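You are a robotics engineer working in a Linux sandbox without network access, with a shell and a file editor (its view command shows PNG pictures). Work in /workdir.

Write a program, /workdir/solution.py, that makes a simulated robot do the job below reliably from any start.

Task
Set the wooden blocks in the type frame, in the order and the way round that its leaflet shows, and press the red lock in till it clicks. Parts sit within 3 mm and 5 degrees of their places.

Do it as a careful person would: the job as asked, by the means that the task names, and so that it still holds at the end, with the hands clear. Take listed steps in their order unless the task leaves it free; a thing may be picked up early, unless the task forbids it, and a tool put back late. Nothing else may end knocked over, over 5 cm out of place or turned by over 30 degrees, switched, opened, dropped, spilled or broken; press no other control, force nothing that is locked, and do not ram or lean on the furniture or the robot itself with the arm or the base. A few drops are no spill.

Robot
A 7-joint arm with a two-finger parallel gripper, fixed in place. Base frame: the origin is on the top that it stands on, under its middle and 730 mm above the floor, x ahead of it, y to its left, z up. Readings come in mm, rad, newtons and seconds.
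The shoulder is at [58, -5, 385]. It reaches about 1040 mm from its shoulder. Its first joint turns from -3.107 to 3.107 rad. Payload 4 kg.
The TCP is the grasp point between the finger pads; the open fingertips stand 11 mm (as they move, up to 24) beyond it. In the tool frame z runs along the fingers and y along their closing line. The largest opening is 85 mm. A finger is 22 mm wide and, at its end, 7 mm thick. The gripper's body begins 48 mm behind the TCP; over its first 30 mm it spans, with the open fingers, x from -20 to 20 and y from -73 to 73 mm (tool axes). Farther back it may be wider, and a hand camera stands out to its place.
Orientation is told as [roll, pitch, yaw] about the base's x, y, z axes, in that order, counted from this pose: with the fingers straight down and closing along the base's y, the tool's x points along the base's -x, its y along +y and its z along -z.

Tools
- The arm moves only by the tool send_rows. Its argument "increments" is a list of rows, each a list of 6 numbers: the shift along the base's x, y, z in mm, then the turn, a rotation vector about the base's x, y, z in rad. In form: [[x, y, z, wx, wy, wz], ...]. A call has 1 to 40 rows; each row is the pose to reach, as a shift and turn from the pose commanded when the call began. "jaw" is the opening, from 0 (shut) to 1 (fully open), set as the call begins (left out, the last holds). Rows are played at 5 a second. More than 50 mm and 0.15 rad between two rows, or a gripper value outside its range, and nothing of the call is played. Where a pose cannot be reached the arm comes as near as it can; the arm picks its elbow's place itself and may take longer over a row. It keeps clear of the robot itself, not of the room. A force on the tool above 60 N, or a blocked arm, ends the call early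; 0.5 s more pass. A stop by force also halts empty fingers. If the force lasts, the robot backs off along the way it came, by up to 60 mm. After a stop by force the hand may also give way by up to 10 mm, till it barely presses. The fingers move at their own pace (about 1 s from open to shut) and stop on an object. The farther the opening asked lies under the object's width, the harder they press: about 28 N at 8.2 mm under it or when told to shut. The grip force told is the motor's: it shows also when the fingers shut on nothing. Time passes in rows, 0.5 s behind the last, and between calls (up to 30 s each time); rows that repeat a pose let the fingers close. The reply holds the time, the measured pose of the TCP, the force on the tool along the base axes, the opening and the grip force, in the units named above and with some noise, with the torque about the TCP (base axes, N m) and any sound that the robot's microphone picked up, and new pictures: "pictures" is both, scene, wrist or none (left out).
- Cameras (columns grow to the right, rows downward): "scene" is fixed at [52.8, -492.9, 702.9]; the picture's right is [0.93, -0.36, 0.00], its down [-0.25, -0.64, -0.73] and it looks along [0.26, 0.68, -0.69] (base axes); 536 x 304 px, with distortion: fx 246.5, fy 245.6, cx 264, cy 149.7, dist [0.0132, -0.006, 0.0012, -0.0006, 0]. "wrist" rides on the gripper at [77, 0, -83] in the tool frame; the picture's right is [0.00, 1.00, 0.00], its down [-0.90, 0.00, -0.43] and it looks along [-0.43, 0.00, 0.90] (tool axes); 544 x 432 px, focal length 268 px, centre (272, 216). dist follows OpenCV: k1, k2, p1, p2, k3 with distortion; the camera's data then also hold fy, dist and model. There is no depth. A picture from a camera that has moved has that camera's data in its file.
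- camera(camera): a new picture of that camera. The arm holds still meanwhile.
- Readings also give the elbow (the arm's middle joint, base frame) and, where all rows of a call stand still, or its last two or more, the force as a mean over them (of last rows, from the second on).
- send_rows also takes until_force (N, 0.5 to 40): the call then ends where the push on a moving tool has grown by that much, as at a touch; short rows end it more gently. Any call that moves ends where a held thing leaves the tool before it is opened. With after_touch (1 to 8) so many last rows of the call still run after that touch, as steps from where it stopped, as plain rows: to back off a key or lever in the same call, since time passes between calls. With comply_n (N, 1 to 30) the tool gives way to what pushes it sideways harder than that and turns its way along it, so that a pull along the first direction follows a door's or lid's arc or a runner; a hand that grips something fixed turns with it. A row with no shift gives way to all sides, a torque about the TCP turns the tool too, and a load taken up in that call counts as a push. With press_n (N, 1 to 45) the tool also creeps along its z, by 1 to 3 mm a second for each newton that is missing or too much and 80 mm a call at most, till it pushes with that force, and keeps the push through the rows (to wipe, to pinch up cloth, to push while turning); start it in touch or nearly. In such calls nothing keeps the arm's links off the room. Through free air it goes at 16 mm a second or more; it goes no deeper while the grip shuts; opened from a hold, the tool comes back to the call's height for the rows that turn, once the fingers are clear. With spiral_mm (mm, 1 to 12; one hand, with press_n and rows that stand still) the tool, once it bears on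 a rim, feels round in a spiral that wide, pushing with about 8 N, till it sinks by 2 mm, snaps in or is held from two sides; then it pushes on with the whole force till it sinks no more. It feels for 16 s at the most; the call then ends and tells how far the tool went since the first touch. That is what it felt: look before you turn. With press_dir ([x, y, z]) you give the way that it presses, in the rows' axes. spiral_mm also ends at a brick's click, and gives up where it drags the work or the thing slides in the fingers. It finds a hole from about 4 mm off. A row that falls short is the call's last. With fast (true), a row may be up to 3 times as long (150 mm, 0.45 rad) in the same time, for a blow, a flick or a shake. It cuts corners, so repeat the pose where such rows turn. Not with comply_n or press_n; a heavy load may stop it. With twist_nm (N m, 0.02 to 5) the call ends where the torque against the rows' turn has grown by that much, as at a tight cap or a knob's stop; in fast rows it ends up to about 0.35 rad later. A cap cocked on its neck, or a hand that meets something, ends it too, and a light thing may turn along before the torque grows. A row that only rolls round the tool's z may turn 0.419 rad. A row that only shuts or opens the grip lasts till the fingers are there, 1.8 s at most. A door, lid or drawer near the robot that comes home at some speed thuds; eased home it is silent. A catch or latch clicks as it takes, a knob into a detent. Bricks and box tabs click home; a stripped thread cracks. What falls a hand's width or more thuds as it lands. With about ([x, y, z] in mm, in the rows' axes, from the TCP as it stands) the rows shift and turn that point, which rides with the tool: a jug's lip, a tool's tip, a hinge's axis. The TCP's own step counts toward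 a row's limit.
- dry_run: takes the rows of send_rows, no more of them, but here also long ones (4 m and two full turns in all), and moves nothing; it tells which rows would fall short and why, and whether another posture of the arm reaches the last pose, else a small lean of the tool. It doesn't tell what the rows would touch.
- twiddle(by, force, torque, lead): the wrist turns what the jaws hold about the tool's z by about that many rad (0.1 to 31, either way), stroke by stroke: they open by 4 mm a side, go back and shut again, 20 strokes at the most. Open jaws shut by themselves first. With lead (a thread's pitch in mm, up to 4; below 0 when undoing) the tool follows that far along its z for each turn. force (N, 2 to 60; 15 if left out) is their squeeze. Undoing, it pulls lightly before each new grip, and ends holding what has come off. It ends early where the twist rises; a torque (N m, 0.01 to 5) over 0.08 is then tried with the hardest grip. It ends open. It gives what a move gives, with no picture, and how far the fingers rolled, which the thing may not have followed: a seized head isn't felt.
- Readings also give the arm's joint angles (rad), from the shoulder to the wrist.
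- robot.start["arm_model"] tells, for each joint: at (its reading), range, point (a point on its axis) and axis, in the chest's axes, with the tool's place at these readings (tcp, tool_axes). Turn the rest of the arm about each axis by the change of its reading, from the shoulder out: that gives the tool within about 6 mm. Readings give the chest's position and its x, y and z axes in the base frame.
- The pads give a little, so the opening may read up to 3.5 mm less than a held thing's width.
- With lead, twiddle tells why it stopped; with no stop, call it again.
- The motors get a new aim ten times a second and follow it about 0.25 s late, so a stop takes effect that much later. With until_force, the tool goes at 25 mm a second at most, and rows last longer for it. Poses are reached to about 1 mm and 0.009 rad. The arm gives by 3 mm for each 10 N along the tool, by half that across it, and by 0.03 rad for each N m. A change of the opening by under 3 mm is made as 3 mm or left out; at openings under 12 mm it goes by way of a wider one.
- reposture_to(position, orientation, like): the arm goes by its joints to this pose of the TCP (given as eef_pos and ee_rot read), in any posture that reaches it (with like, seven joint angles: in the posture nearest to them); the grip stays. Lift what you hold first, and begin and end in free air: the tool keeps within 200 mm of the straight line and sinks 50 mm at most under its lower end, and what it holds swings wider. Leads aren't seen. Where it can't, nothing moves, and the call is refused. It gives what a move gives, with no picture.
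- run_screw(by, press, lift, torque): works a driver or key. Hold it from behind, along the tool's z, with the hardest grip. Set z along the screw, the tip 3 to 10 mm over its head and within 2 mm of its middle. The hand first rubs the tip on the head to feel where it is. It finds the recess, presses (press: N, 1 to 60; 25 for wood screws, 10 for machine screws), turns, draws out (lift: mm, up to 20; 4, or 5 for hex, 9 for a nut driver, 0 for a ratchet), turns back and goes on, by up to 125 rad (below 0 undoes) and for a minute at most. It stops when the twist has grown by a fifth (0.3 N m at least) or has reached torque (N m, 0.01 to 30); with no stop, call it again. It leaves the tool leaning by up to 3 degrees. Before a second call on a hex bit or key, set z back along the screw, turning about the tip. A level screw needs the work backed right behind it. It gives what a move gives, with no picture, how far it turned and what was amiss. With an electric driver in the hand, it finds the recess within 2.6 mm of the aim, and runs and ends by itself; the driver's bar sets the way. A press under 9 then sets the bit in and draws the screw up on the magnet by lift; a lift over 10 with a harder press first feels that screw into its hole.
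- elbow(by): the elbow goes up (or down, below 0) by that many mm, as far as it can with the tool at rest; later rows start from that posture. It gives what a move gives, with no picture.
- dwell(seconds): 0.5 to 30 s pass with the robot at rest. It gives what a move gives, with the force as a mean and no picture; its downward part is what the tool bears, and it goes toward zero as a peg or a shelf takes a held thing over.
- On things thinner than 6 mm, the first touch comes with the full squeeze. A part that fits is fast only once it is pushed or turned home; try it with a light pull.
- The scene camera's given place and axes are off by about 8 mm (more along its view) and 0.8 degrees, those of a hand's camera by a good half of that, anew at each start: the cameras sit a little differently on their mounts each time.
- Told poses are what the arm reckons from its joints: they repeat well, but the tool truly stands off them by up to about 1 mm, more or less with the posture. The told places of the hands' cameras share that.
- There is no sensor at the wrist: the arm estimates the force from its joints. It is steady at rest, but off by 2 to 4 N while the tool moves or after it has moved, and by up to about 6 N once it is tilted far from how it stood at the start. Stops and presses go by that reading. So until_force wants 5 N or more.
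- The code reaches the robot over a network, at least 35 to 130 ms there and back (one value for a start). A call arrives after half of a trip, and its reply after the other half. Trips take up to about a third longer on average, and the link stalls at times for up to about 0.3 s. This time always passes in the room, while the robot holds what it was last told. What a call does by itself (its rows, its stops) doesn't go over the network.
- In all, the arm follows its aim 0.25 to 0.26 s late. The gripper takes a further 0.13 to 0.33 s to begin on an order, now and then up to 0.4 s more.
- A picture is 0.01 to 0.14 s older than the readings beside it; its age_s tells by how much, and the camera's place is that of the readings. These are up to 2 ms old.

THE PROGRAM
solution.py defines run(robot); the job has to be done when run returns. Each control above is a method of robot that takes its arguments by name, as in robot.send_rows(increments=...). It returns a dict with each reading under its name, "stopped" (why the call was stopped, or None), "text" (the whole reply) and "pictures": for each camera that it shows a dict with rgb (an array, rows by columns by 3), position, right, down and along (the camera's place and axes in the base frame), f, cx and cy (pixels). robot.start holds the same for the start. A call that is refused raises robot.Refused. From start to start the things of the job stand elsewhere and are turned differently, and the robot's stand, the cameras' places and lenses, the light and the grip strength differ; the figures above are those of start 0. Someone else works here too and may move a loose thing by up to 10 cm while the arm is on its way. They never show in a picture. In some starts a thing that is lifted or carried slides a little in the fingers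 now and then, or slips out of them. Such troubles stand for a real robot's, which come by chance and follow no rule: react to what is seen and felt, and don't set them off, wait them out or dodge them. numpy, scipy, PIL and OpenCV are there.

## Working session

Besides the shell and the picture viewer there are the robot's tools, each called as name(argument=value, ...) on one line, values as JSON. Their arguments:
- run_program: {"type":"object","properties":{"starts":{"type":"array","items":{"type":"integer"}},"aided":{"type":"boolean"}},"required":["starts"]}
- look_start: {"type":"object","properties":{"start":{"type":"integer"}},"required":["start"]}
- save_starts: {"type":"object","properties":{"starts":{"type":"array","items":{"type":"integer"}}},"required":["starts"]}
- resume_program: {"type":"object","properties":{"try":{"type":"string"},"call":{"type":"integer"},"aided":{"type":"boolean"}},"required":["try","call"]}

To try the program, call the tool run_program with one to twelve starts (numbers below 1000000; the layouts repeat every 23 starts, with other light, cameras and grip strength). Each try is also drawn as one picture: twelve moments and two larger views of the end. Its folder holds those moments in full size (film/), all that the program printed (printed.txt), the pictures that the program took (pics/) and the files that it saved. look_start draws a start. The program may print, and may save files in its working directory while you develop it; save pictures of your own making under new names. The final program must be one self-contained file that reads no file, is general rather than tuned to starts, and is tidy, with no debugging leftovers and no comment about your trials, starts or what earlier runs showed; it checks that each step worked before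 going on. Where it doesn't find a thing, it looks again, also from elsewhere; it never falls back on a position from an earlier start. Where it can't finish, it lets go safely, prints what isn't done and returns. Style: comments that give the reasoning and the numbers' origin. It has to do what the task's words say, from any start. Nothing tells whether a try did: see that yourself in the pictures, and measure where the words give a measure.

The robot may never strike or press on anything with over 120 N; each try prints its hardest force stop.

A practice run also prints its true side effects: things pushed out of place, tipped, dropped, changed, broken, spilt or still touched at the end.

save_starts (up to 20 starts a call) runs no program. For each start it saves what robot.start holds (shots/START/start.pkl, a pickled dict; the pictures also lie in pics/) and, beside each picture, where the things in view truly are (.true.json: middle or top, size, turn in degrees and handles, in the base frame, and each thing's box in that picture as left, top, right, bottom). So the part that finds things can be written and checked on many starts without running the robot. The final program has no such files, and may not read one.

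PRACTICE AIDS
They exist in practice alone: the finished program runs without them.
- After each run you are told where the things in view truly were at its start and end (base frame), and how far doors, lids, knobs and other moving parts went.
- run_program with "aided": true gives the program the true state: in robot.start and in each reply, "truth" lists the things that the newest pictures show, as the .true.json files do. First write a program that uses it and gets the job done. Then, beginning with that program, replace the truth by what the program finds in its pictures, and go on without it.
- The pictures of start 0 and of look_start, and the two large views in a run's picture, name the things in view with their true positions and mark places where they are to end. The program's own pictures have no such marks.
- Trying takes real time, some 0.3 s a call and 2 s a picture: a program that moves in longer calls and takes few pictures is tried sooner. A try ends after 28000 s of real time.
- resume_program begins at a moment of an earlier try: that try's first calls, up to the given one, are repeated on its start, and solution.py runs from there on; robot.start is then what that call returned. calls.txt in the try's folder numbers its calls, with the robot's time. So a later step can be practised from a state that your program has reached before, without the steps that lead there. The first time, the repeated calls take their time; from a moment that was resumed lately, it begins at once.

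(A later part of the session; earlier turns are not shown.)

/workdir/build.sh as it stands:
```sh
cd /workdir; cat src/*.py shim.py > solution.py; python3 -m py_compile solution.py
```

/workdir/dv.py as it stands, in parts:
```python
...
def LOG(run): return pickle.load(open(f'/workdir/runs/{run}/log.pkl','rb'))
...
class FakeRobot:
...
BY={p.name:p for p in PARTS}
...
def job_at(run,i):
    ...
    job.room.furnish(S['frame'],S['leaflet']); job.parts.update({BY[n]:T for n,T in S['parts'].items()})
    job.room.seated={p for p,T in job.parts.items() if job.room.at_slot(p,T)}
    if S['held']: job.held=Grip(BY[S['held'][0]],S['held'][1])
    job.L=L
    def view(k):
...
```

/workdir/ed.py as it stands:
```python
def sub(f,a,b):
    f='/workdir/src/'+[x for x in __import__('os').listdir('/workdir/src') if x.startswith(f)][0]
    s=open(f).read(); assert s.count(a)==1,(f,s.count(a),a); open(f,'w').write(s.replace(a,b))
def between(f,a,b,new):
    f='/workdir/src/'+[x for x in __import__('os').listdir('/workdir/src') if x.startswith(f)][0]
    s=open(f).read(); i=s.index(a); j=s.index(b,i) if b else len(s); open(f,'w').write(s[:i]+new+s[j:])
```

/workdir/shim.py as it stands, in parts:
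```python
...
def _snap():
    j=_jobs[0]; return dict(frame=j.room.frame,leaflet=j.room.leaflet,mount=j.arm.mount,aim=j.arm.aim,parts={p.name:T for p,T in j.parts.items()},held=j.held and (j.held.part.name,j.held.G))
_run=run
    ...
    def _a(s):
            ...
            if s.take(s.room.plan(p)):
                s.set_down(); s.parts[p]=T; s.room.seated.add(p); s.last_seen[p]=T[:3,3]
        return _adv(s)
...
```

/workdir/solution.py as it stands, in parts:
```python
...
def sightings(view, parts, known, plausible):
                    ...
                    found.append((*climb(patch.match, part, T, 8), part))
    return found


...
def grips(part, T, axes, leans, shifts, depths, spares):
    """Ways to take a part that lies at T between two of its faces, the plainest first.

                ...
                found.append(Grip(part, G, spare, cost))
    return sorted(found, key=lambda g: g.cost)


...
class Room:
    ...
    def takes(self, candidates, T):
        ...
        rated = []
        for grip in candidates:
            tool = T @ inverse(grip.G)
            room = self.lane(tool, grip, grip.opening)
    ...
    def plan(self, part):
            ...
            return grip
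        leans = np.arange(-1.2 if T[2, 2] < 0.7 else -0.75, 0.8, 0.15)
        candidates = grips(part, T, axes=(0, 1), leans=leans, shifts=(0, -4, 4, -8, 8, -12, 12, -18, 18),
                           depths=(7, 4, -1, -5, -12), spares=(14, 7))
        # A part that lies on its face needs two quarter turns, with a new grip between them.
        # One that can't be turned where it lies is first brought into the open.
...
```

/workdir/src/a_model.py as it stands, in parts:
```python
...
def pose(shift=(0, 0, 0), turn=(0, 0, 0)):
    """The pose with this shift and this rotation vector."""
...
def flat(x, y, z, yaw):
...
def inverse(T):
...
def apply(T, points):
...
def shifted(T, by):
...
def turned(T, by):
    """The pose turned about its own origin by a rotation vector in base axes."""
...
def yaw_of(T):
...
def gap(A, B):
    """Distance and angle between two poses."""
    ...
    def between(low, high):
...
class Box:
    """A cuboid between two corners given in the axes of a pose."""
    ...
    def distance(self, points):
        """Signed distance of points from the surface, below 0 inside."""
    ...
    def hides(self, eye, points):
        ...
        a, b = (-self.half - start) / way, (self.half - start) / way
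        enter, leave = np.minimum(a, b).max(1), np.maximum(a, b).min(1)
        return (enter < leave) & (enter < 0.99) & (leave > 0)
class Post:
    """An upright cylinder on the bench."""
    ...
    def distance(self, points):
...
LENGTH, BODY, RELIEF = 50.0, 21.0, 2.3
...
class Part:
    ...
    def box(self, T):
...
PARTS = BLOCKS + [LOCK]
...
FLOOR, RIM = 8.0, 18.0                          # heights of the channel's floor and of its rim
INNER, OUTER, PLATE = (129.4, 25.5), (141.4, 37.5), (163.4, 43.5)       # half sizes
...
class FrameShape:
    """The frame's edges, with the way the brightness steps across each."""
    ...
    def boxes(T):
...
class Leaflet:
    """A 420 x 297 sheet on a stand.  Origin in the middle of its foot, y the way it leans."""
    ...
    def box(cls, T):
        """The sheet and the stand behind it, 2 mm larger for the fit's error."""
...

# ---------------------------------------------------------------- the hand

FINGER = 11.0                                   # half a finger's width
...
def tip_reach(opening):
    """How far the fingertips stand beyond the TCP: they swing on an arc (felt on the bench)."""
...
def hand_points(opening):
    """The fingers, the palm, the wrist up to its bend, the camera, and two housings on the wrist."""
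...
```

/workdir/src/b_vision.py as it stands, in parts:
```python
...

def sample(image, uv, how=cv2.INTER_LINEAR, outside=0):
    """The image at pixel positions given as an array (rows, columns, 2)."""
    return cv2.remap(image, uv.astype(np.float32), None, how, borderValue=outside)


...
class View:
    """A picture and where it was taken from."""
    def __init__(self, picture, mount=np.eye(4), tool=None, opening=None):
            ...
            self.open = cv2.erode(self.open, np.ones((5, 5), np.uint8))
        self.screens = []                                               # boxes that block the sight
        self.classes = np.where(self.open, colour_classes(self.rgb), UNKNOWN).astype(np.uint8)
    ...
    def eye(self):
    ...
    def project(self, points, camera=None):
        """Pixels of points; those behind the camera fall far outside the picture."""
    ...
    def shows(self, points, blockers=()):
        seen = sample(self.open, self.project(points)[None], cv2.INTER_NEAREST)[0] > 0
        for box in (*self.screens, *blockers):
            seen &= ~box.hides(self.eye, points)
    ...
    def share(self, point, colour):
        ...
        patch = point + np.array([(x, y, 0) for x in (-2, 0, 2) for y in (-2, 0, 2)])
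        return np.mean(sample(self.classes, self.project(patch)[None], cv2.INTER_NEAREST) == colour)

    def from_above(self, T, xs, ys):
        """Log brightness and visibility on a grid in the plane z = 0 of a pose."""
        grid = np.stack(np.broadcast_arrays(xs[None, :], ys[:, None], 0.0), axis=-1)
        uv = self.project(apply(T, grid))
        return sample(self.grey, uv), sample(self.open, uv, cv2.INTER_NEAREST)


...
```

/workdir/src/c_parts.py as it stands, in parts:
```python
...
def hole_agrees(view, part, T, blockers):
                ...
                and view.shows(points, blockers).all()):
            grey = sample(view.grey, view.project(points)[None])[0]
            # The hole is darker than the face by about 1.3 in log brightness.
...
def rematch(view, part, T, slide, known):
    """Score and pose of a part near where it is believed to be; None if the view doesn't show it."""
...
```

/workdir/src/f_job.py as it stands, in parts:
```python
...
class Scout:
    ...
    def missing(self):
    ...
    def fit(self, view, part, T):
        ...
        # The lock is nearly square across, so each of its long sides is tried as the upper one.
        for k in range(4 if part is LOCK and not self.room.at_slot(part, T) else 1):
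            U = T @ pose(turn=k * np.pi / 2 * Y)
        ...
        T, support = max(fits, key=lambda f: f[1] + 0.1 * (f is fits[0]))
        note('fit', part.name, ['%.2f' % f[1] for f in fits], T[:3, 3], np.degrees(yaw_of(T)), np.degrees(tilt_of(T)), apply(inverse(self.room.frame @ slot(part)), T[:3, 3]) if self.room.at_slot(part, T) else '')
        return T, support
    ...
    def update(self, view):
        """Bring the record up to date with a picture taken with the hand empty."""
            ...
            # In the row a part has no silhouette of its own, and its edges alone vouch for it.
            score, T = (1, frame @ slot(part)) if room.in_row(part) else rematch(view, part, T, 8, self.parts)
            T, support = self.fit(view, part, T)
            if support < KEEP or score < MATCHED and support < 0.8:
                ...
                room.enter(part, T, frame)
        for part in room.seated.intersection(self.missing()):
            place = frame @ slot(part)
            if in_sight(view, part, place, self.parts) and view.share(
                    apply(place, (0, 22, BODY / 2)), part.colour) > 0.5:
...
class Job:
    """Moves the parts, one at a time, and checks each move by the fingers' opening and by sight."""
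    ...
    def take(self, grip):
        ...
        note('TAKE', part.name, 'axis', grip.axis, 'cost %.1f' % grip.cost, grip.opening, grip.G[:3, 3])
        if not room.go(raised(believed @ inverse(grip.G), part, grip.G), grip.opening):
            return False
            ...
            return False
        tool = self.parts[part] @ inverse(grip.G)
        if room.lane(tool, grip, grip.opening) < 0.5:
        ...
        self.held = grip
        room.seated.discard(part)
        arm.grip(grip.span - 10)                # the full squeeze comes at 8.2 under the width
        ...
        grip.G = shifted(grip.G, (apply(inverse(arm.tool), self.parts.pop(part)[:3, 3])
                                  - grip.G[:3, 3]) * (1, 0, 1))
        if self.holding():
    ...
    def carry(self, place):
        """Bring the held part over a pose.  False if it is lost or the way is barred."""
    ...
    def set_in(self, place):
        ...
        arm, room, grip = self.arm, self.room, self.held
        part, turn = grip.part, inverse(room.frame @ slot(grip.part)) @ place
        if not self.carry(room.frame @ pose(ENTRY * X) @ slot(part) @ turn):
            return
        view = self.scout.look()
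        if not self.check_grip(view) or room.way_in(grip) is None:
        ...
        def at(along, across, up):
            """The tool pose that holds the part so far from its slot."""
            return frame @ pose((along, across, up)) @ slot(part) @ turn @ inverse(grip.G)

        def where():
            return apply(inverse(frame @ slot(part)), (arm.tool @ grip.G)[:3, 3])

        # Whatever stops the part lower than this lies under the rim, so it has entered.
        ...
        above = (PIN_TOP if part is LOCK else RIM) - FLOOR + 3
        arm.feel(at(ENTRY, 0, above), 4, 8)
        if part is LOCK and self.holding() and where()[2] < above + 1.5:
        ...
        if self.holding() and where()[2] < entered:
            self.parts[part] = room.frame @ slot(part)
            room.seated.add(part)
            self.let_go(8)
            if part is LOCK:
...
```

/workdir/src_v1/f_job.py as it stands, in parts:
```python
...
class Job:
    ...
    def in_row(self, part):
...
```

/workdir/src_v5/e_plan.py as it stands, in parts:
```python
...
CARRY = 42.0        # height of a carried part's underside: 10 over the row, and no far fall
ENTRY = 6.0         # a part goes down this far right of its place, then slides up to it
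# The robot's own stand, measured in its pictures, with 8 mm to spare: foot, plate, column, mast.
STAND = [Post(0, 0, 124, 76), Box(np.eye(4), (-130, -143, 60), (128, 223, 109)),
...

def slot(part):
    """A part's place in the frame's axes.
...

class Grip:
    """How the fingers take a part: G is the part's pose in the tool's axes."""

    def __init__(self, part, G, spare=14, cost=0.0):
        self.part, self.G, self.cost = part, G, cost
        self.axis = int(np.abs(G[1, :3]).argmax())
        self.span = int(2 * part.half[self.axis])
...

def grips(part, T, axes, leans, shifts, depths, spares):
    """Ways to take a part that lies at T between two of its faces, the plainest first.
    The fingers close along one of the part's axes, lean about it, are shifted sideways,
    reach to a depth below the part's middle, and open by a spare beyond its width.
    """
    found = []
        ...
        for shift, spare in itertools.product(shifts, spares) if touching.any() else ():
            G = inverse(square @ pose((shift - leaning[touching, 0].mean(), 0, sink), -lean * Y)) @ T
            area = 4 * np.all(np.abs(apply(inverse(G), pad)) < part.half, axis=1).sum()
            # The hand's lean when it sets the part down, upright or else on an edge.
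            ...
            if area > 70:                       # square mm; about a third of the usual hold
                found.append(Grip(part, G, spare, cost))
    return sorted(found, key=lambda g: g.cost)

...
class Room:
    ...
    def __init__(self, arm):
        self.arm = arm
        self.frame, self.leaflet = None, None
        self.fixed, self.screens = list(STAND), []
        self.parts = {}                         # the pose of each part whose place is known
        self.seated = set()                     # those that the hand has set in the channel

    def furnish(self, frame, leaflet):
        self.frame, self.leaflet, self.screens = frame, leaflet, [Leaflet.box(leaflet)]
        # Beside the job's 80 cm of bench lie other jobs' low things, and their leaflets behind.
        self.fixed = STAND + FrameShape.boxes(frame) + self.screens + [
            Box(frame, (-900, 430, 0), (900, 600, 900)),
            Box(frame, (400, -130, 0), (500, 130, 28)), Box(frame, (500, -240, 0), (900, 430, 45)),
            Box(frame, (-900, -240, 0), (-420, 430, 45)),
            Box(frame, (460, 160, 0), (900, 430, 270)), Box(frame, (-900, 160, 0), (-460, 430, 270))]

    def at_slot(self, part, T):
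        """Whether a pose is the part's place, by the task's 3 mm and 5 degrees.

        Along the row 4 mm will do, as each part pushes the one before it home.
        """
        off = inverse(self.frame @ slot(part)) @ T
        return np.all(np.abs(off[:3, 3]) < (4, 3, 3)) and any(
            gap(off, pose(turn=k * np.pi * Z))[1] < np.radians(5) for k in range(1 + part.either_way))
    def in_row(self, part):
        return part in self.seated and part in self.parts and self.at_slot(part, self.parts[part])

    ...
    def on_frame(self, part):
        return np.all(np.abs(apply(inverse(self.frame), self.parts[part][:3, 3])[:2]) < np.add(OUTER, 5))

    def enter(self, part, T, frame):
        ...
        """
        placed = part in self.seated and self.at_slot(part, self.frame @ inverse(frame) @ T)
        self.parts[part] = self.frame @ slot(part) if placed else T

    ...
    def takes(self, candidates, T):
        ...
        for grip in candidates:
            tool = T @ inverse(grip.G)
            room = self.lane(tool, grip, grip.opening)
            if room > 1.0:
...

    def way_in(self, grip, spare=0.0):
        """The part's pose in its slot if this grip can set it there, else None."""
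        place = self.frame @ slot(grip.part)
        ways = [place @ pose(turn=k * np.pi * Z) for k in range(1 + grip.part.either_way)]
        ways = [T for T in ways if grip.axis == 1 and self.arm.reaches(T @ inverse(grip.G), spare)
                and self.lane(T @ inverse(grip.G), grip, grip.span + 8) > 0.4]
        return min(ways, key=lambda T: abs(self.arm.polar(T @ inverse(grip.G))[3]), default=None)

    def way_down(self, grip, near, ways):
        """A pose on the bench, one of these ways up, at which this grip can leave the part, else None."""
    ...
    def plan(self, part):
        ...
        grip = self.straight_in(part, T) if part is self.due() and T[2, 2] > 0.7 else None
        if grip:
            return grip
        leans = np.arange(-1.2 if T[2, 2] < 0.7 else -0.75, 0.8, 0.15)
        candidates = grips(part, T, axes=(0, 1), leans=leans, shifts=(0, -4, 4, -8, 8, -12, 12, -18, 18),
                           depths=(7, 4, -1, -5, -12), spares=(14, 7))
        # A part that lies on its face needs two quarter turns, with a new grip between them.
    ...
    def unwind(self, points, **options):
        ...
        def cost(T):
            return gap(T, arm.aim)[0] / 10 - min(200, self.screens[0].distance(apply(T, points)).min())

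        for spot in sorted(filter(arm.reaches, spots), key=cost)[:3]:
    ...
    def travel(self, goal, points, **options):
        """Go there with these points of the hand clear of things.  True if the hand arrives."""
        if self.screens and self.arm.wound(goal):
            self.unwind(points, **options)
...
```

View /workdir/tmp/a.png

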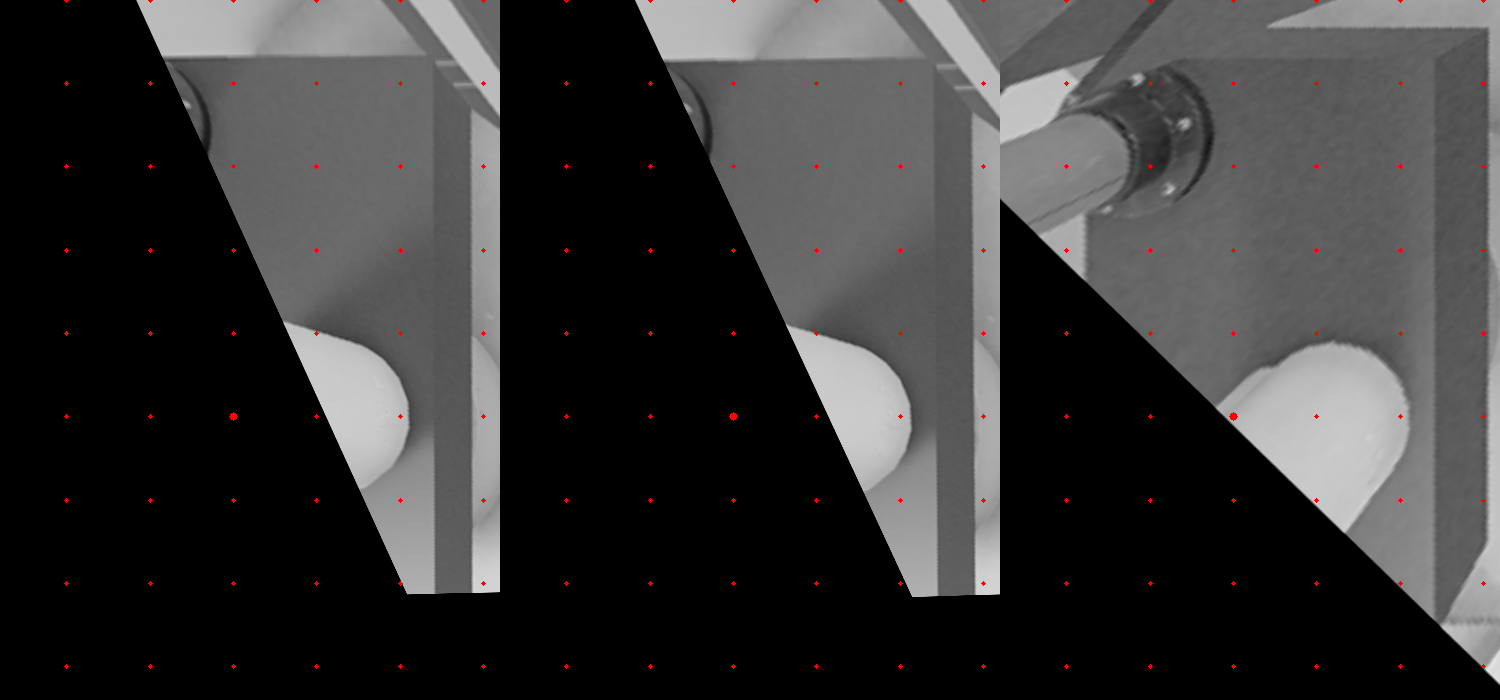

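```bash
cd /workdir && export OMP_NUM_THREADS=1; python3 - <<'EOF'
from ed import *
between('e',"# The robot's own stand","def slot",'\n')
s=open('src/a_model.py').read()
s=s.replace("# ---------------------------------------------------------------- the hand\n","""# ---------------------------------------------------------------- the robot

# Its stand, measured in its pictures, with 4 mm to spare: a plate that overhangs the bench,
# the foot under it, and the arm's column and the mast with its flange on it.
OVERHANG = Box(np.eye(4), (-93, -129, 64), (125, 219, 105))
STAND = [OVERHANG, Post(0, 0, 120, 68), Post(60, 0, 60, 440),
         Post(-55, 170, 37, 1200), Post(-55, 170, 48, 114)]
""")
open('src/a_model.py','w').write(s)
EOF
cat > t34.py <<'EOF'
from dv import *
L=LOG('030_start19'); m,P=pickle.load(open('tmp/cal19.pkl','rb'))
job=Job(FakeRobot(L[0][2])); room=job.room; arm=job.arm; c=np.radians(52)
room.furnish(P.pop('frame'),flat(-162+67*np.sin(c),401-67*np.cos(c),0,c)); room.parts.update({BY[n]:T for n,T in P.items()})
if __name__=='__main__':
  for name in ('I','P'):
    part=BY[name]; T=room.parts[part]
    G=grips(part,T,axes=(0,1),leans=np.arange(-1.2,1.21,0.1),shifts=(0,-4,4,-8,8,-12,12,-18,18),depths=(7,4,1,-2),spares=(14,))
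    for skew in (0,0.1,0.2,0.3,-0.1,-0.2) if name=='I' else (0,):
        res=[]
        for g in G:
            tool=turned(T,skew*Z)@inverse(g.G)
            if not arm.reaches(tool): continue
            cl=room.clearance(tool,hand_points(g.opening),part)
            if cl>0.5: res.append((cl,g,tool))
        print(name,'skew',skew,len(res))
        for cl,g,tool in sorted(res,key=lambda r:r[1].cost-3*min(r[0],5))[:3]:
            pts=apply(tool,hand_points(g.opening))
            print('   axis',g.axis,'clr %.1f cost %.1f'%(cl,g.cost),'az %.0f'%np.degrees(np.arctan2(-tool[1,2],-tool[0,2])),'lean %.2f'%np.arccos(-tool[2,2]),'roll %.2f'%arm.polar(tool)[3],'G',g.G[:3,3].round(),'stand',[int(s.distance(pts).min()) for s in STAND],'leaflet %.0f'%Leaflet.box(room.leaflet).distance(pts).min())
EOF
python3 t34.py
```

```text
I skew 0 0
I skew 0.1 0
I skew 0.2 0
I skew 0.3 7
   axis 0 clr 1.0 cost 12.9 az 148 lean 0.30 roll 0.24 G [-15.   0.  25.] stand [2, 69, 169, 1, 1] leaflet 9
   axis 0 clr 1.3 cost 13.8 az 148 lean 0.30 roll 0.24 G [-15.   0.  28.] stand [1, 69, 169, 1, 2] leaflet 11
   axis 0 clr 1.2 cost 16.7 az 148 lean 0.30 roll 0.24 G [-14.   0.  31.] stand [1, 69, 169, 1, 2] leaflet 12
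I skew -0.1 0
I skew -0.2 0
P skew 0 241
   axis 0 clr 4.6 cost 13.9 az -34 lean 0.80 roll -1.61 G [ 6.  0. 18.] stand [4, 36, 48, 137, 126] leaflet 309
   axis 0 clr 4.6 cost 13.9 az -34 lean 0.80 roll 1.53 G [-6.  0. 18.] stand [4, 36, 48, 137, 126] leaflet 309
   axis 0 clr 5.0 cost 15.9 az -34 lean 0.60 roll 1.59 G [ 5.  0. 26.] stand [6, 36, 47, 138, 127] leaflet 321
```

```bash
cd /workdir && export OMP_NUM_THREADS=1; cat > t35.py <<'EOF'
from t34 import *
part=BY['I']; T=room.parts[part]
G=grips(part,T,axes=(0,1),leans=np.arange(-1.2,1.21,0.1),shifts=(0,-4,4,-8,8,-12,12,-15,15,-18,18,-22,22),depths=(7,4,1,-2),spares=(14,))
best={}
for skew in (0,0.15,0.3,0.45,-0.15,-0.3):
    for g in G:
        tool=turned(T,skew*Z)@inverse(g.G); az=round(np.degrees(np.arctan2(-tool[1,2],-tool[0,2])))
        if not 0<az<180 or tool[2,2]<-0.99: continue
        cl=room.clearance(tool,hand_points(g.opening),part); k=(g.axis,skew,az,'top' if tool[2,0]>0 else 'under')
        if cl>best.get(k,(-99,))[0]: best[k]=(cl,g,tool)
for k,(cl,g,tool) in sorted(best.items()):
    if cl<-12: continue
    pts=apply(tool,hand_points(g.opening))
    print(k,'clr %.1f cost %.0f'%(cl,g.cost),'lean %.2f'%np.arccos(-tool[2,2]),'roll %.2f slack %.2f'%(arm.polar(tool)[3],arm.slack(tool)),'G',g.G[:3,3].round(),'stand',[int(s.distance(pts).min()) for s in STAND],'leaflet %.0f bench %.0f'%(Leaflet.box(room.leaflet).distance(pts).min(),pts[:,2].min()))
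EOF
python3 t35.py
```

```text
(0, -0.3, 113, 'top') clr -9.6 cost 25 lean 0.60 roll 2.84 slack 0.60 G [12. -0. 35.] stand [0, 83, 167, -6, -9] leaflet 6 bench 7
(0, -0.3, 113, 'under') clr -9.1 cost 26 lean 0.40 roll -0.30 slack 0.47 G [-16.  -0.  34.] stand [-5, 91, 182, 1, -9] leaflet 9 bench 11
(0, -0.15, 122, 'top') clr -5.8 cost 25 lean 0.60 roll 2.97 slack 0.60 G [12. -0. 35.] stand [2, 83, 169, -5, -5] leaflet 0 bench 7
(0, -0.15, 122, 'under') clr -5.3 cost 26 lean 0.40 roll -0.17 slack 0.48 G [-16.  -0.  34.] stand [-4, 93, 186, 5, -5] leaflet 3 bench 11
(0, 0, 131, 'top') clr -4.7 cost 25 lean 0.60 roll 3.11 slack 0.61 G [12. -0. 35.] stand [4, 83, 171, -4, -1] leaflet -1 bench 7
(0, 0, 131, 'under') clr -1.7 cost 18 lean 0.30 roll -0.03 slack 0.38 G [-19.  -0.  29.] stand [-1, 79, 178, -1, -1] leaflet 8 bench 8
(0, 0.15, 139, 'top') clr -3.1 cost 25 lean 0.60 roll -3.04 slack 0.61 G [12. -0. 35.] stand [9, 83, 170, -3, 1] leaflet 2 bench 7
(0, 0.15, 139, 'under') clr 1.7 cost 15 lean 0.30 roll 0.10 slack 0.38 G [-19.   0.  26.] stand [2, 76, 176, 1, 2] leaflet 6 bench 5
(0, 0.3, 148, 'top') clr -1.1 cost 25 lean 0.60 roll -2.91 slack 0.60 G [12. -0. 35.] stand [13, 83, 168, -1, 5] leaflet 1 bench 7
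(0, 0.3, 148, 'under') clr 5.2 cost 18 lean 0.30 roll 0.24 slack 0.38 G [-19.  -0.  29.] stand [5, 73, 173, 5, 6] leaflet 7 bench 8
(0, 0.45, 156, 'top') clr 0.5 cost 31 lean 0.60 roll -2.77 slack 0.59 G [10.  0. 37.] stand [16, 78, 165, 0, 6] leaflet 1 bench 10
(0, 0.45, 156, 'under') clr 8.6 cost 23 lean 0.30 roll 0.37 slack 0.36 G [-18.  -0.  32.] stand [10, 70, 170, 8, 8] leaflet 10 bench 11
```

```bash
cd /workdir && export OMP_NUM_THREADS=1; python3 - <<'EOF'
from ed import *
# --- the plate as a screen
sub('a',"enter, leave = np.minimum(a, b).max(1), np.maximum(a, b).min(1)","enter, leave = np.minimum(a, b).max(-1), np.maximum(a, b).min(-1)")
sub('b',"        self.screens = []                                               # boxes that block the sight",
        "        self.screens = [OVERHANG]                                       # boxes that block the sight")
sub('b',"""        seen = sample(self.open, self.project(points)[None], cv2.INTER_NEAREST)[0] > 0
""","""        seen = sample(self.open, self.project(points), cv2.INTER_NEAREST) > 0
""")
sub('b','''    """The image at pixel positions given as an array (rows, columns, 2)."""
    return cv2.remap(image, uv.astype(np.float32), None, how, borderValue=outside)
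''','''    """The image at a list or a grid of pixel positions."""
    values = cv2.remap(image, np.array(uv, np.float32, ndmin=3), None, how)
    return values if uv.ndim == 3 else values[0]
''')
sub('b',"def sample(image, uv, how=cv2.INTER_LINEAR, outside=0):","def sample(image, uv, how=cv2.INTER_LINEAR):")
sub('b',"self.project(patch)[None], cv2.INTER_NEAREST)","self.project(patch), cv2.INTER_NEAREST)")
sub('c',"grey = sample(view.grey, view.project(points)[None])[0]","grey = sample(view.grey, view.project(points))")
sub('b',"""        grid = np.stack(np.broadcast_arrays(xs[None, :], ys[:, None], 0.0), axis=-1)
        uv = self.project(apply(T, grid))
        return sample(self.grey, uv), sample(self.open, uv, cv2.INTER_NEAREST)
""","""        grid = apply(T, np.stack(np.broadcast_arrays(xs[None, :], ys[:, None], 0.0), axis=-1))
        return sample(self.grey, self.project(grid)), self.shows(grid)
""")
sub('e',"self.fixed, self.screens = list(STAND), []","self.fixed, self.screens = STAND, [OVERHANG]")
sub('e',"""        self.frame, self.leaflet, self.screens = frame, leaflet, [Leaflet.box(leaflet)]
""","""        self.frame, self.leaflet, self.screens = frame, leaflet, [OVERHANG, Leaflet.box(leaflet)]
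""")
sub('e',"self.fixed = STAND + FrameShape.boxes(frame) + self.screens + [\n            Box(frame, (-900, 430","self.fixed = STAND + FrameShape.boxes(frame) + [\n            Leaflet.box(leaflet), Box(frame, (-900, 430")
sub('e',"""            return gap(T, arm.aim)[0] / 10 - min(200, self.screens[0].distance(apply(T, points)).min())
""","""            room = Leaflet.box(self.leaflet).distance(apply(T, points)).min()
            return gap(T, arm.aim)[0] / 10 - min(200, room)
""")
sub('e',"if self.screens and self.arm.wound(goal):","if self.leaflet is not None and self.arm.wound(goal):")

# --- the row may stand short of its place
sub('e',"""        self.seated = set()                     # those that the hand has set in the channel
""","""        self.seated = {}                        # those set in the channel: how far right of their slots
""")
sub('e','''    def at_slot(self, part, T):
        """Whether a pose is the part's place, by the task's 3 mm and 5 degrees.

        Along the row 4 mm will do, as each part pushes the one before it home.
        """
        off = inverse(self.frame @ slot(part)) @ T
''','''    def berth(self, part):
        """Where a part stands in the channel, or will be left there, in the frame's axes.

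        Where the stand bars the hand from its slot, the parts that follow push it the rest of the way.
        """
        return shifted(slot(part), self.seated.get(part, max(0, self.leftmost - slot(part)[0, 3])) * X)

    def seat(self, part):
        """Record that a part has been slid to its berth, with those before it pushed along."""
        short = (self.berth(part) - slot(part))[0, 3]
        for p in {part, *self.seated}:
            self.seated[p] = min(short, self.seated.get(p, short))
            if p is part or p in self.parts:
                self.parts[p] = self.frame @ self.berth(p)

    def at_berth(self, part, T):
        """Whether a pose is the part's berth, by the task's 3 mm and 5 degrees.

        Along the row 4 mm will do, as each part pushes the one before it home.
        """
        off = inverse(self.frame @ self.berth(part)) @ T
''')
sub('e',"""Box(frame, (-900, 160, 0), (-460, 430, 270))]
""","""Box(frame, (-900, 160, 0), (-460, 430, 270))]
        # The upright hand works in the channel from this x on.
        for x in range(-125, 50, 5):
            tool = frame @ pose((x, 0, RIM + tip_reach(LENGTH))) @ DOWN
            hand = apply(tool, hand_points(LENGTH + 8))
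            if min(thing.distance(hand).min() for thing in STAND) < 10:
                self.leftmost = x + 5
""")
sub('e',"""        self.frame, self.leaflet = None, None
""","""        self.frame, self.leaflet, self.leftmost = None, None, -INNER[0]
""")
sub('e',"and self.at_slot(part, self.parts[part])","and self.at_berth(part, self.parts[part])")
sub('e',"""self.at_slot(part, self.frame @ inverse(frame) @ T)
        self.parts[part] = self.frame @ slot(part) if placed else T""","""self.at_berth(part, self.frame @ inverse(frame) @ T)
        self.parts[part] = self.frame @ self.berth(part) if placed else T""")
sub('e','''        """The part's pose in its slot if this grip can set it there, else None."""
        place = self.frame @ slot(grip.part)''','''        """The part's pose at its berth if this grip can set it there, else None."""
        place = self.frame @ self.berth(grip.part)''')
sub('f',"not self.room.at_slot(part, T) else 1","not self.room.at_berth(part, T) else 1")
sub('f',"apply(inverse(self.room.frame @ slot(part)), T[:3, 3]) if self.room.at_slot(part, T)","apply(inverse(self.room.frame @ self.room.berth(part)), T[:3, 3]) if self.room.at_berth(part, T)")
sub('f',"""            score, T = (1, frame @ slot(part)) if room.in_row(part) else rematch(view, part, T, 8, self.parts)
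""","""            score, T = ((1, frame @ room.berth(part)) if room.in_row(part)
                        else rematch(view, part, T, 8, self.parts))
""")
sub('f',"""        for part in room.seated.intersection(self.missing()):
            place = frame @ slot(part)
""","""        for part in [p for p in self.missing() if p in room.seated]:
            place = frame @ room.berth(part)
""")
sub('f',"room.seated.discard(part)","room.seated.pop(part, None)")
sub('f',"""        part, turn = grip.part, inverse(room.frame @ slot(grip.part)) @ place
        if not self.carry(room.frame @ pose(ENTRY * X) @ slot(part) @ turn):
            return
""","""        part, berth = grip.part, inverse(room.frame) @ place
        # It goes down clear of the row's last block, which may stand short of its slot.
        entry = ENTRY + max(0, min(room.seated.values(), default=0) - (berth - slot(part))[0, 3])
        if not self.carry(room.frame @ shifted(berth, entry * X)):
            return
""")
sub('f','''            """The tool pose that holds the part so far from its slot."""
            return frame @ pose((along, across, up)) @ slot(part) @ turn @ inverse(grip.G)

        def where():
            return apply(inverse(frame @ slot(part)), (arm.tool @ grip.G)[:3, 3])
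''','''            """The tool pose that holds the part so far from its berth."""
            return frame @ shifted(berth, (along, across, up)) @ inverse(grip.G)

        def where():
            return (inverse(frame) @ arm.tool @ grip.G - berth)[:3, 3]
''')
s=open('src/f_job.py').read().replace("at(ENTRY,","at(entry,"); open('src/f_job.py','w').write(s)
sub('f',"""            self.parts[part] = room.frame @ slot(part)
            room.seated.add(part)
""","""            room.seat(part)
""")

# --- skewed grips
sub('e','''    """How the fingers take a part: G is the part's pose in the tool's axes."""

    def __init__(self, part, G, spare=14, cost=0.0):
        self.part, self.G, self.cost = part, G, cost
''','''    """How the fingers take a part.

    G is the held part's pose in the tool's axes; until the fingers have turned it square, it is loose.
    """

    def __init__(self, part, G, loose, spare, cost):
        self.part, self.G, self.loose, self.cost = part, G, loose, cost
''')
sub('e',"def grips(part, T, axes, leans, shifts, depths, spares):","def grips(part, T, axes, leans, shifts, depths, spares, skews=(0,)):")
sub('e','''    reach to a depth below the part's middle, and open by a spare beyond its width.
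''','''    reach to a depth below the part's middle, open by a spare beyond its width, and may come askew.
''')
sub('e',"""            G = inverse(square @ pose((shift - leaning[touching, 0].mean(), 0, sink), -lean * Y)) @ T
""","""            patch = square @ pose(shift * X)
            hand = pose((-leaning[touching, 0].mean(), 0, sink), -lean * Y)
            G = inverse(patch @ hand) @ T
""")
sub('e',"""                found.append(Grip(part, G, spare, cost))
""","""                found += [Grip(part, G, inverse(patch @ pose(turn=skew * Z) @ hand) @ T, spare,
                               cost + 100 * abs(skew))
                          for skew in skews if abs(skew) * 2 * FINGER < spare - 7 + 1e-6]
""")
sub('e',"""            tool = T @ inverse(grip.G)
            room = self.lane""","""            tool = T @ inverse(grip.loose)
            room = self.lane""")
sub('e',"depths=(7, 4, -1, -5, -12), spares=(14, 7))","depths=(7, 4, -1, -5, -12), spares=(14, 7), skews=(0, -0.3, 0.3))")
sub('f',"raised(believed @ inverse(grip.G), part, grip.G)","raised(believed @ inverse(grip.loose), part, grip.G)")
sub('f',"tool = self.parts[part] @ inverse(grip.G)","tool = self.parts[part] @ inverse(grip.loose)")
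sub('f',"- grip.G[:3, 3]) * (1, 0, 1))","- grip.loose[:3, 3]) * (1, 0, 1))")
s=open('dv.py').read()
s=s.replace("job.room.seated={p for p,T in job.parts.items() if job.room.at_slot(p,T)}","job.room.seated={BY[n]:x for n,x in S['seated'].items()} if 'seated' in S else {p:0 for p,T in job.parts.items() if job.room.at_berth(p,T)}").replace("Grip(BY[S['held'][0]],S['held'][1])","Grip(BY[S['held'][0]],S['held'][1],S['held'][1],14,0)")
open('dv.py','w').write(s)
s=open('shim.py').read()
s=s.replace("held=j.held and","seated={p.name:x for p,x in j.room.seated.items()},held=j.held and").replace("s.room.seated.add(p)","s.room.seated[p]=0")
open('shim.py','w').write(s)
EOF
cat > t36.py <<'EOF'
from t34 import *
print('leftmost',room.leftmost)
for s in (19,42,65):
    d=pickle.load(open(f'shots/{s}/start.pkl','rb')); a=Arm(FakeRobot(d))
    print(s,[(round(float(sc),2),T[:2,3].round(),np.degrees(yaw_of(T)).round()) for sc,T in map(spot_frame,[View(d['pictures']['scene']),a.view(d)])])
for part in PARTS:
    t=time.time(); g=room.plan(part); T=room.parts[part]
    if g is None: print(part.name,None,time.time()-t); break
    tool=T@inverse(g.loose); w=room.way_in(g)
    print(part.name,'axis',g.axis,'cost %.1f'%g.cost,'lane %.1f'%room.lane(tool,g,g.opening),'lean %.2f'%np.arccos(-tool[2,2]),'skew %.2f'%gap(g.G,g.loose)[1],'in' if w is not None else 'down',room.berth(part)[0,3].round(),'%.0fs'%(time.time()-t))
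    room.seat(part)
EOF
python3 t36.py
```

```text
Still running in the background as job /tmp/bash_jobs.1000/13e006881187 (pid 7032).
```

```bash
cd /workdir && cat /tmp/bash_jobs.1000/13e006881187/stdout /tmp/bash_jobs.1000/13e006881187/stderr; kill -- -$(cat /tmp/bash_jobs.1000/13e006881187/pid); export OMP_NUM_THREADS=1; timeout 60 python3 -u t36.py
```

```text
leftmost 15
19 [(0.63, array([140., 295.]), np.float64(45.0)), (0.38, array([101., 249.]), np.float64(42.0))]
42 [(0.52, array([124., 255.]), np.float64(45.0)), (0.19, array([372., 362.]), np.float64(55.0))]
65 [(0.38, array([-40., 415.]), np.float64(53.0)), (0.15, array([308., 417.]), np.float64(45.0))]
drop axis 1 cost 0.3 lane 11.7 lean 0.00 skew 0.00 in 15.0 0s
```

```bash
cd /workdir && export OMP_NUM_THREADS=1; python3 - <<'EOF'
from ed import *
sub('e','''        # The upright hand works in the channel from this x on.
        for x in range(-125, 50, 5):
            tool = frame @ pose((x, 0, RIM + tip_reach(LENGTH))) @ DOWN
            hand = apply(tool, hand_points(LENGTH + 8))
            if min(thing.distance(hand).min() for thing in STAND) < 10:
                self.leftmost = x + 5
''','''        # The upright hand works in the channel from this x on.
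        self.leftmost = max((x + 5 for x in range(-125, 50, 5)
                             if off_stand(frame @ pose((x, 0, RIM + tip_reach(LENGTH))) @ DOWN) < 10),
                            default=-INNER[0])
''')
sub('e',"self.frame, self.leaflet, self.leftmost = None, None, -INNER[0]","self.frame, self.leaflet, self.leftmost = None, None, None")
sub('e','''class Grip:''','''def off_stand(tool):
    """How far the hand, as it lets go of a part in the row, stays from the robot's stand."""
    return min(thing.distance(apply(tool, hand_points(LENGTH + 8))).min() for thing in STAND)


class Grip:''')
between('e','    def berth(self, part):','    def at_berth','''    def short(self, part):
        """How far right of its slot a part stands in the channel, or will be left there.

        Where the stand bars the hand from a slot, the parts that follow push it the rest of the way.
        """
        return self.seated.get(part, max(0, self.leftmost - slot(part)[0, 3]))

    def berth(self, part):
        return shifted(slot(part), self.short(part) * X)

    def push(self, part):
        """How far a part has to push the row on its way to its berth."""
        return max(0, min(self.seated.values(), default=0) - self.short(part))

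    def seat(self, part):
        """Record that a part has been slid to its berth, with those before it pushed along."""
        self.seated = {p: min(self.short(p), self.short(part)) for p in (*self.seated, part)}
        self.parts.update({p: self.frame @ self.berth(p) for p in (*self.parts, part) if p in self.seated})

''')
between('e','    def way_in(self','    def way_down','''    def way_in(self, grip, spare=0.0):
        """The part's pose at its berth if this grip can set it there, else None."""
        place, back = self.frame @ self.berth(grip.part), self.push(grip.part) * self.frame[:3, 0]
        tools = [place @ pose(turn=k * np.pi * Z) @ inverse(grip.G) for k in range(1 + grip.part.either_way)]
        tools = [T for T in tools if grip.axis == 1 and self.arm.reaches(T, spare) and off_stand(T) > 3
                 and self.lane(shifted(T, back), grip, grip.span + 8) > 0.4]
        return min(tools, key=lambda T: abs(self.arm.polar(T)[3])) @ grip.G if tools else None

''')
sub('e','''        if grip:
            return grip
        leans = np.arange''','''        if grip:
            return grip
        if part is self.due() and all(self.way_in(g, 0.03) is None for g in row_grips(part, slot(part))):
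            raise Stuck(f"the hand can't get at the place of the {part.name}")
        leans = np.arange''')
sub('e',"[:2]) < np.add(OUTER, 5))","[:2]) < np.add(PLATE, 12))")
sub('f','''        # It goes down clear of the row's last block, which may stand short of its slot.
        entry = ENTRY + max(0, min(room.seated.values(), default=0) - (berth - slot(part))[0, 3])
''','''        entry = ENTRY + room.push(part)
''')
sub('e',"ENTRY = 6.0         # a part goes down this far right of its place, then slides up to it","ENTRY = 6.0         # a part goes down this far right of the row, then slides up to it")
EOF
timeout 300 python3 -u t36.py | grep -v array
```

```text
leftmost 15
drop axis 1 cost 0.3 lane 11.7 lean 0.00 skew 0.00 in 15.0 0s
T axis 1 cost 0.3 lane 11.7 lean 0.00 skew 0.00 in 15.0 0s
N axis 1 cost 1.6 lane 11.7 lean 0.00 skew 0.00 in 15.0 0s
I None 5.971123218536377
```

```bash
cd /workdir && export OMP_NUM_THREADS=1; cat > t35.py <<'EOF'
from t34 import *
part=BY['I']; T=room.parts[part]
G=grips(part,T,axes=(0,),leans=np.arange(-0.75,0.8,0.075),shifts=(-12,12,-15,15,-18,18,-21,21),depths=(7,4,-1),spares=(14,))
best={}
for off in (0,6,12,18):
    for g in G:
      for sg in (1,-1):
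        tool=T@inverse(g.G)@pose(sg*off*Y); az=round(np.degrees(np.arctan2(-tool[1,2],-tool[0,2])))
        if not 0<az<180 or not arm.reaches(tool): continue
        cl=room.lane(tool,g,g.opening+2*off); k=(off,round(np.arccos(-tool[2,2]),3))
        if cl>best.get(k,(-99,))[0]: best[k]=(cl,g,tool)
for k,(cl,g,tool) in sorted(best.items()):
    if cl<-3: continue
    pts=apply(tool,hand_points(g.opening+2*k[0]))
    print(*k,'lane %.1f cost %.0f'%(cl,g.cost),'G',g.G[:3,3].round(),'stand',[int(s.distance(pts).min()) for s in STAND],'leaflet %.0f bench %.0f'%(Leaflet.box(room.leaflet).distance(pts).min(),pts[:,2].min()))
EOF
python3 t35.py
```

```text
0 0.3 lane -2.4 cost 16 G [-18.   0.  29.] stand [-2, 78, 177, -2, -2] leaflet 8 bench 8
0 0.375 lane -2.4 cost 18 G [-16.   0.  31.] stand [-1, 86, 185, 5, -2] leaflet 1 bench 8
6 0.3 lane -1.6 cost 16 G [-18.   0.  29.] stand [-1, 78, 177, 0, -1] leaflet 7 bench 9
6 0.375 lane -2.1 cost 16 G [-17.  -0.  28.] stand [0, 86, 185, 7, -2] leaflet -1 bench 6
12 0.375 lane -1.1 cost 18 G [-16.   0.  31.] stand [0, 86, 185, 9, -1] leaflet -1 bench 11
12 0.45 lane -1.9 cost 29 G [-12.  -0.  37.] stand [0, 90, 190, 9, -1] leaflet -1 bench 16
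18 0.3 lane -2.4 cost 16 G [-18.   0.  29.] stand [-2, 78, 177, 6, 0] leaflet 5 bench 14
18 0.375 lane -0.2 cost 18 G [-16.   0.  31.] stand [0, 88, 185, 5, 3] leaflet 4 bench 14
18 0.45 lane -0.1 cost 17 G [-12.   0.  31.] stand [0, 89, 189, 10, 0] leaflet -0 bench 13
18 0.525 lane -2.8 cost 26 G [-5. -0. 35.] stand [0, 86, 186, 8, -2] leaflet -3 bench 18
```

```bash
cd /workdir && export OMP_NUM_THREADS=1; cat > t35.py <<'EOF'
from t34 import *
part=BY['I']; T=room.parts[part]
G=grips(part,T,axes=(0,),leans=np.arange(-0.75,0.8,0.075),shifts=(-18,18,-22,22),depths=(7,4,-1),spares=(14,22),skews=(0,.3,-.3,.45,-.45,.6,-.6))
best={}
for g in G:
        tool=T@inverse(g.loose); az=round(np.degrees(np.arctan2(-tool[1,2],-tool[0,2])))
        if not 0<az<180 or not arm.reaches(tool): continue
        cl=room.lane(tool,g,g.opening); k=(round(gap(g.G,g.loose)[1],2),g.opening,round(np.arccos(-tool[2,2]),3))
        if cl>best.get(k,(-99,))[0]: best[k]=(cl,g,tool)
for k,(cl,g,tool) in sorted(best.items()):
    if cl<0: continue
    pts=apply(tool,hand_points(g.opening))
    print(*k,'lane %.1f cost %.0f'%(cl,g.cost),'G',g.G[:3,3].round(),'stand',[int(s.distance(pts).min()) for s in STAND],'leaflet %.0f bench %.0f self %.1f'%(Leaflet.box(room.leaflet).distance(pts).min(),pts[:,2].min(),part.box(T).distance(pts).min()))
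EOF
python3 t35.py
```

```text
0.3 33 0.3 lane 2.1 cost 48 G [-19.   0.  29.] stand [2, 75, 173, 5, 5] leaflet 7 bench 8 self 2.4
0.3 33 0.375 lane 1.5 cost 58 G [-15.   0.  36.] stand [4, 82, 181, 12, 4] leaflet 3 bench 13 self 2.2
0.3 41 0.3 lane 1.4 cost 43 G [-19.   0.  29.] stand [4, 75, 173, 5, 5] leaflet 7 bench 8 self 6.3
0.3 41 0.375 lane 0.3 cost 54 G [-15.   0.  36.] stand [5, 82, 181, 12, 5] leaflet 3 bench 13 self 6.1
0.45 41 0.3 lane 4.3 cost 58 G [-19.   0.  29.] stand [8, 74, 171, 5, 9] leaflet 8 bench 8 self 3.5
0.45 41 0.375 lane 2.0 cost 55 G [-14.  -0.  27.] stand [7, 75, 175, 10, 4] leaflet 3 bench 5 self 3.2
0.6 41 0.3 lane 5.8 cost 73 G [-19.   0.  29.] stand [12, 67, 170, 5, 8] leaflet 11 bench 8 self 0.3
0.6 41 0.375 lane 4.9 cost 84 G [-15.   0.  36.] stand [11, 71, 176, 13, 7] leaflet 7 bench 13 self -0.1
0.6 41 0.45 lane 1.3 cost 80 G [-9. -0. 35.] stand [10, 71, 173, 15, 4] leaflet 4 bench 13 self -0.4
```

```bash
cd /workdir && export OMP_NUM_THREADS=1; python3 - <<'EOF'
from ed import *
sub('e',"depths, spares, skews=(0,)):","depths, spares, skew=0.0):")
between('e',"            patch = square @ pose(shift * X)","    return sorted(found, key=lambda g: g.cost)",'''            hand = pose((-leaning[touching, 0].mean(), 0, sink), -lean * Y)
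            G, loose = (inverse(square @ flat(shift, 0, 0, turn) @ hand) @ T for turn in (0, skew))
            area = 4 * np.all(np.abs(apply(inverse(G), pad)) < part.half, axis=1).sum()
            # The hand's lean when it sets the part down, upright or else on an edge.
            later = abs(np.arccos(np.clip(-G[2, 2], -1, 1)) - np.pi / 2 * (T[2, 2] < -0.7))
            # A square, centred, deep grip with wide fingers is the safest.
            cost = (20 * max(abs(lean), later) + 0.5 * abs(shift) + 0.6 * (14 - spare)
                    - 0.3 * depth + 0.1 * max(0, 180 - area) + 100 * abs(skew))
            if area > 70:                       # square mm; about a third of the usual hold
                found.append(Grip(part, G, loose, spare, cost))
''')
sub('e',"    return sorted(found, key=lambda g: g.cost)","    return found")
sub('e','"""Ways to take a part that lies at T between two of its faces, the plainest first.','"""Ways to take a part that lies at T between two of its faces.')
sub('e',"        for grip in candidates:\n            tool = T","        for grip in sorted(candidates, key=lambda g: g.cost):\n            tool = T")
between('e',"        leans = np.arange(-1.2 if","        # A part that lies on its face",'''        any_way = functools.partial(grips, part, T, leans=np.arange(-1.2 if T[2, 2] < 0.7 else -0.75, 0.8, 0.15),
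                                    shifts=(0, -4, 4, -8, 8, -12, 12, -17, 17, -22, 22), depths=(7, 4, -1, -5, -12))
        # In a tight corner the fingers may come askew at the long sides, opened the wider for it.
        candidates = any_way(axes=(0, 1), spares=(14, 7)) + [
            grip for skew in (-0.45, 0.45) for grip in any_way(axes=(0,), spares=(22,), skew=skew)]
''')
EOF
timeout 400 python3 -u t36.py | grep -v array; sh build.sh; grep -n "range(80)" solution.py
```

```text
leftmost 15
drop axis 1 cost 0.3 lane 11.7 lean 0.00 skew 0.00 in 15.0 0s
T axis 1 cost 0.3 lane 11.7 lean 0.00 skew 0.00 in 15.0 0s
N axis 1 cost 1.6 lane 11.7 lean 0.00 skew 0.00 in 15.0 0s
I axis 0 cost 55.1 lane 3.6 lean 0.30 skew 0.45 down 15.0 3s
R axis 1 cost 0.3 lane 11.7 lean 0.00 skew 0.00 in 15.0 0s
P axis 0 cost 15.9 lane 3.6 lean 0.60 skew 0.00 down 43.0 1s
leaf axis 1 cost 0.3 lane 11.7 lean 0.00 skew 0.00 in 82.0 0s
lock axis 1 cost 0.3 lane 11.7 lean 0.00 skew 0.00 in 117.0 0s
1829:        for _ in range(80):                     # ten attempts a part
```

```bash
cd /workdir && cat > dev.sh <<'EOF'
cd /workdir; sh build.sh; sed -i "s/for _ in range(80):/for _ in range(${1:-24}):/" solution.py
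EOF
sh dev.sh 20; cat rep.py | head -30
```

```text
from dv import *
import re
def report(run,first=0,last=9999,verbose=False):
    L=LOG(run); cur=0; tr={}; prev=None; seen=0; stops=0
    for line in open(f'runs/{run}/notes.txt'):
        line=line.rstrip(); m=re.match(r'\s+#(\d+)',line)
        if m:
            cur=int(m.group(1))
            for t in L[cur][2].get('truth') or []: tr[NAMES.get(t['name'],t['name'])]=t
            if not(first<=cur<=last): continue
            if verbose: print(line[:150])
            elif ('stopped' in line and 'changed by as much' not in line and 'left the tool' not in line) or 'out of reach' in line:
                stops+=1
                if stops<4: print(line[:190])
            continue
        if not(first<=cur<=last): continue
        if not verbose and re.match(r'(fit |frame|slid|recognise|stock|fit_all|down 0 \[ *[\d.]+ +-?[\d.]+ +-?[01]\.|in hand (0\.[789]|1)\S* \[ *\S+ +\S+ +-?0\.)',line): continue
        w=[x for x in re.split(r'\s+',line) if x in BY]
        ex=''
        if w and re.search('EXAMINE|FOUND|FORGET|TAKE|fit ',line) and w[0] in tr:
            t=tr[w[0]]; ex=' <true %s y%.0f t%.0f>'%(np.array(t['centre']).astype(int),t['yaw'],t.get('tilt',0))
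        if line.startswith('TAKE'): line=' '.join(line.split()[:6])
        s=re.sub(r'\s+',' ',line)[:140]+ex
        if s==prev: seen+=1; continue
        if seen: print('   (x%d)'%seen); seen=0
        prev=s; print(cur,s)
    if seen: print('   (x%d)'%seen)
if __name__=='__main__':
    a=sys.argv[1:]
    if len(a)>1 and a[1].isdigit(): report(a[0],int(a[1]),int(a[2]),len(a)>3)
```

run_program(starts=[19], aided=true)

```text
start 19: the program ran to its end; ended at 320 s after 144 calls; force stops 0; side effects: none; picture: runs/032_start19/film.png
truly, at the start (base frame, mm): drop block middle [366.0, 445.0, 12.0], turned -26.0 degrees; letter t block middle [41.0, 343.0, 12.0], turned 22.0 degrees; letter n block middle [276.0, 130.0, 12.0], turned 140.0 degrees; letter i block middle [-103.0, 178.0, 12.0], turned 41.0 degrees; letter r block middle [222.0, 468.0, 12.0], turned -150.0 degrees; letter p block middle [146.0, 156.0, 12.0], turned 55.0 degrees; leaf block middle [335.0, 258.0, 12.0], turned 154.0 degrees; red lock middle [395.0, 371.0, 10.0], turned -165.0 degrees; type leaflet middle [-162.0, 401.0, 133.0], turned 52.0 degrees
truly, at the end (base frame, mm): drop block middle [89.0, 209.0, 20.0], turned 45.0 degrees; letter t block middle [109.0, 229.0, 20.0], turned 45.0 degrees; letter n block middle [134.0, 255.0, 20.0], turned -135.0 degrees; letter i block middle [-103.0, 178.0, 12.0], turned 41.0 degrees; letter r block middle [222.0, 468.0, 12.0], turned -150.0 degrees; letter p block middle [146.0, 156.0, 12.0], turned 55.0 degrees; leaf block middle [335.0, 258.0, 12.0], turned 154.0 degrees; red lock middle [395.0, 371.0, 10.0], turned -165.0 degrees; type leaflet middle [-162.0, 401.0, 133.0], turned 52.0 degrees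; mini squeegee middle [-277.0, -71.0, 9.0], turned 129.0 degrees; green tape middle [-166.0, -88.0, 10.0], turned 45.0 degrees; kit box right front ear middle [-408.0, -174.0, 2.0], turned to -0.0 degrees (shut 90.0, open 0.0); kit box inner wall middle [-292.0, -214.0, 2.0], turned to 0.0 degrees (shut 90.0, open 0.0)
truly, parts that move: kit box inner wall turns from 90 (shut) to 0 (open) degrees: 0 at the start, 0 to 0 on the way, 0 at the end; kit box right front ear turns from 90 (shut) to 0 (open) degrees: -0 at the start, -0 to -0 on the way, -0 at the end
Not done: the fingers can't get at the I.  The lock is not pressed in; blocks not set: I, R, P, leaf.
```

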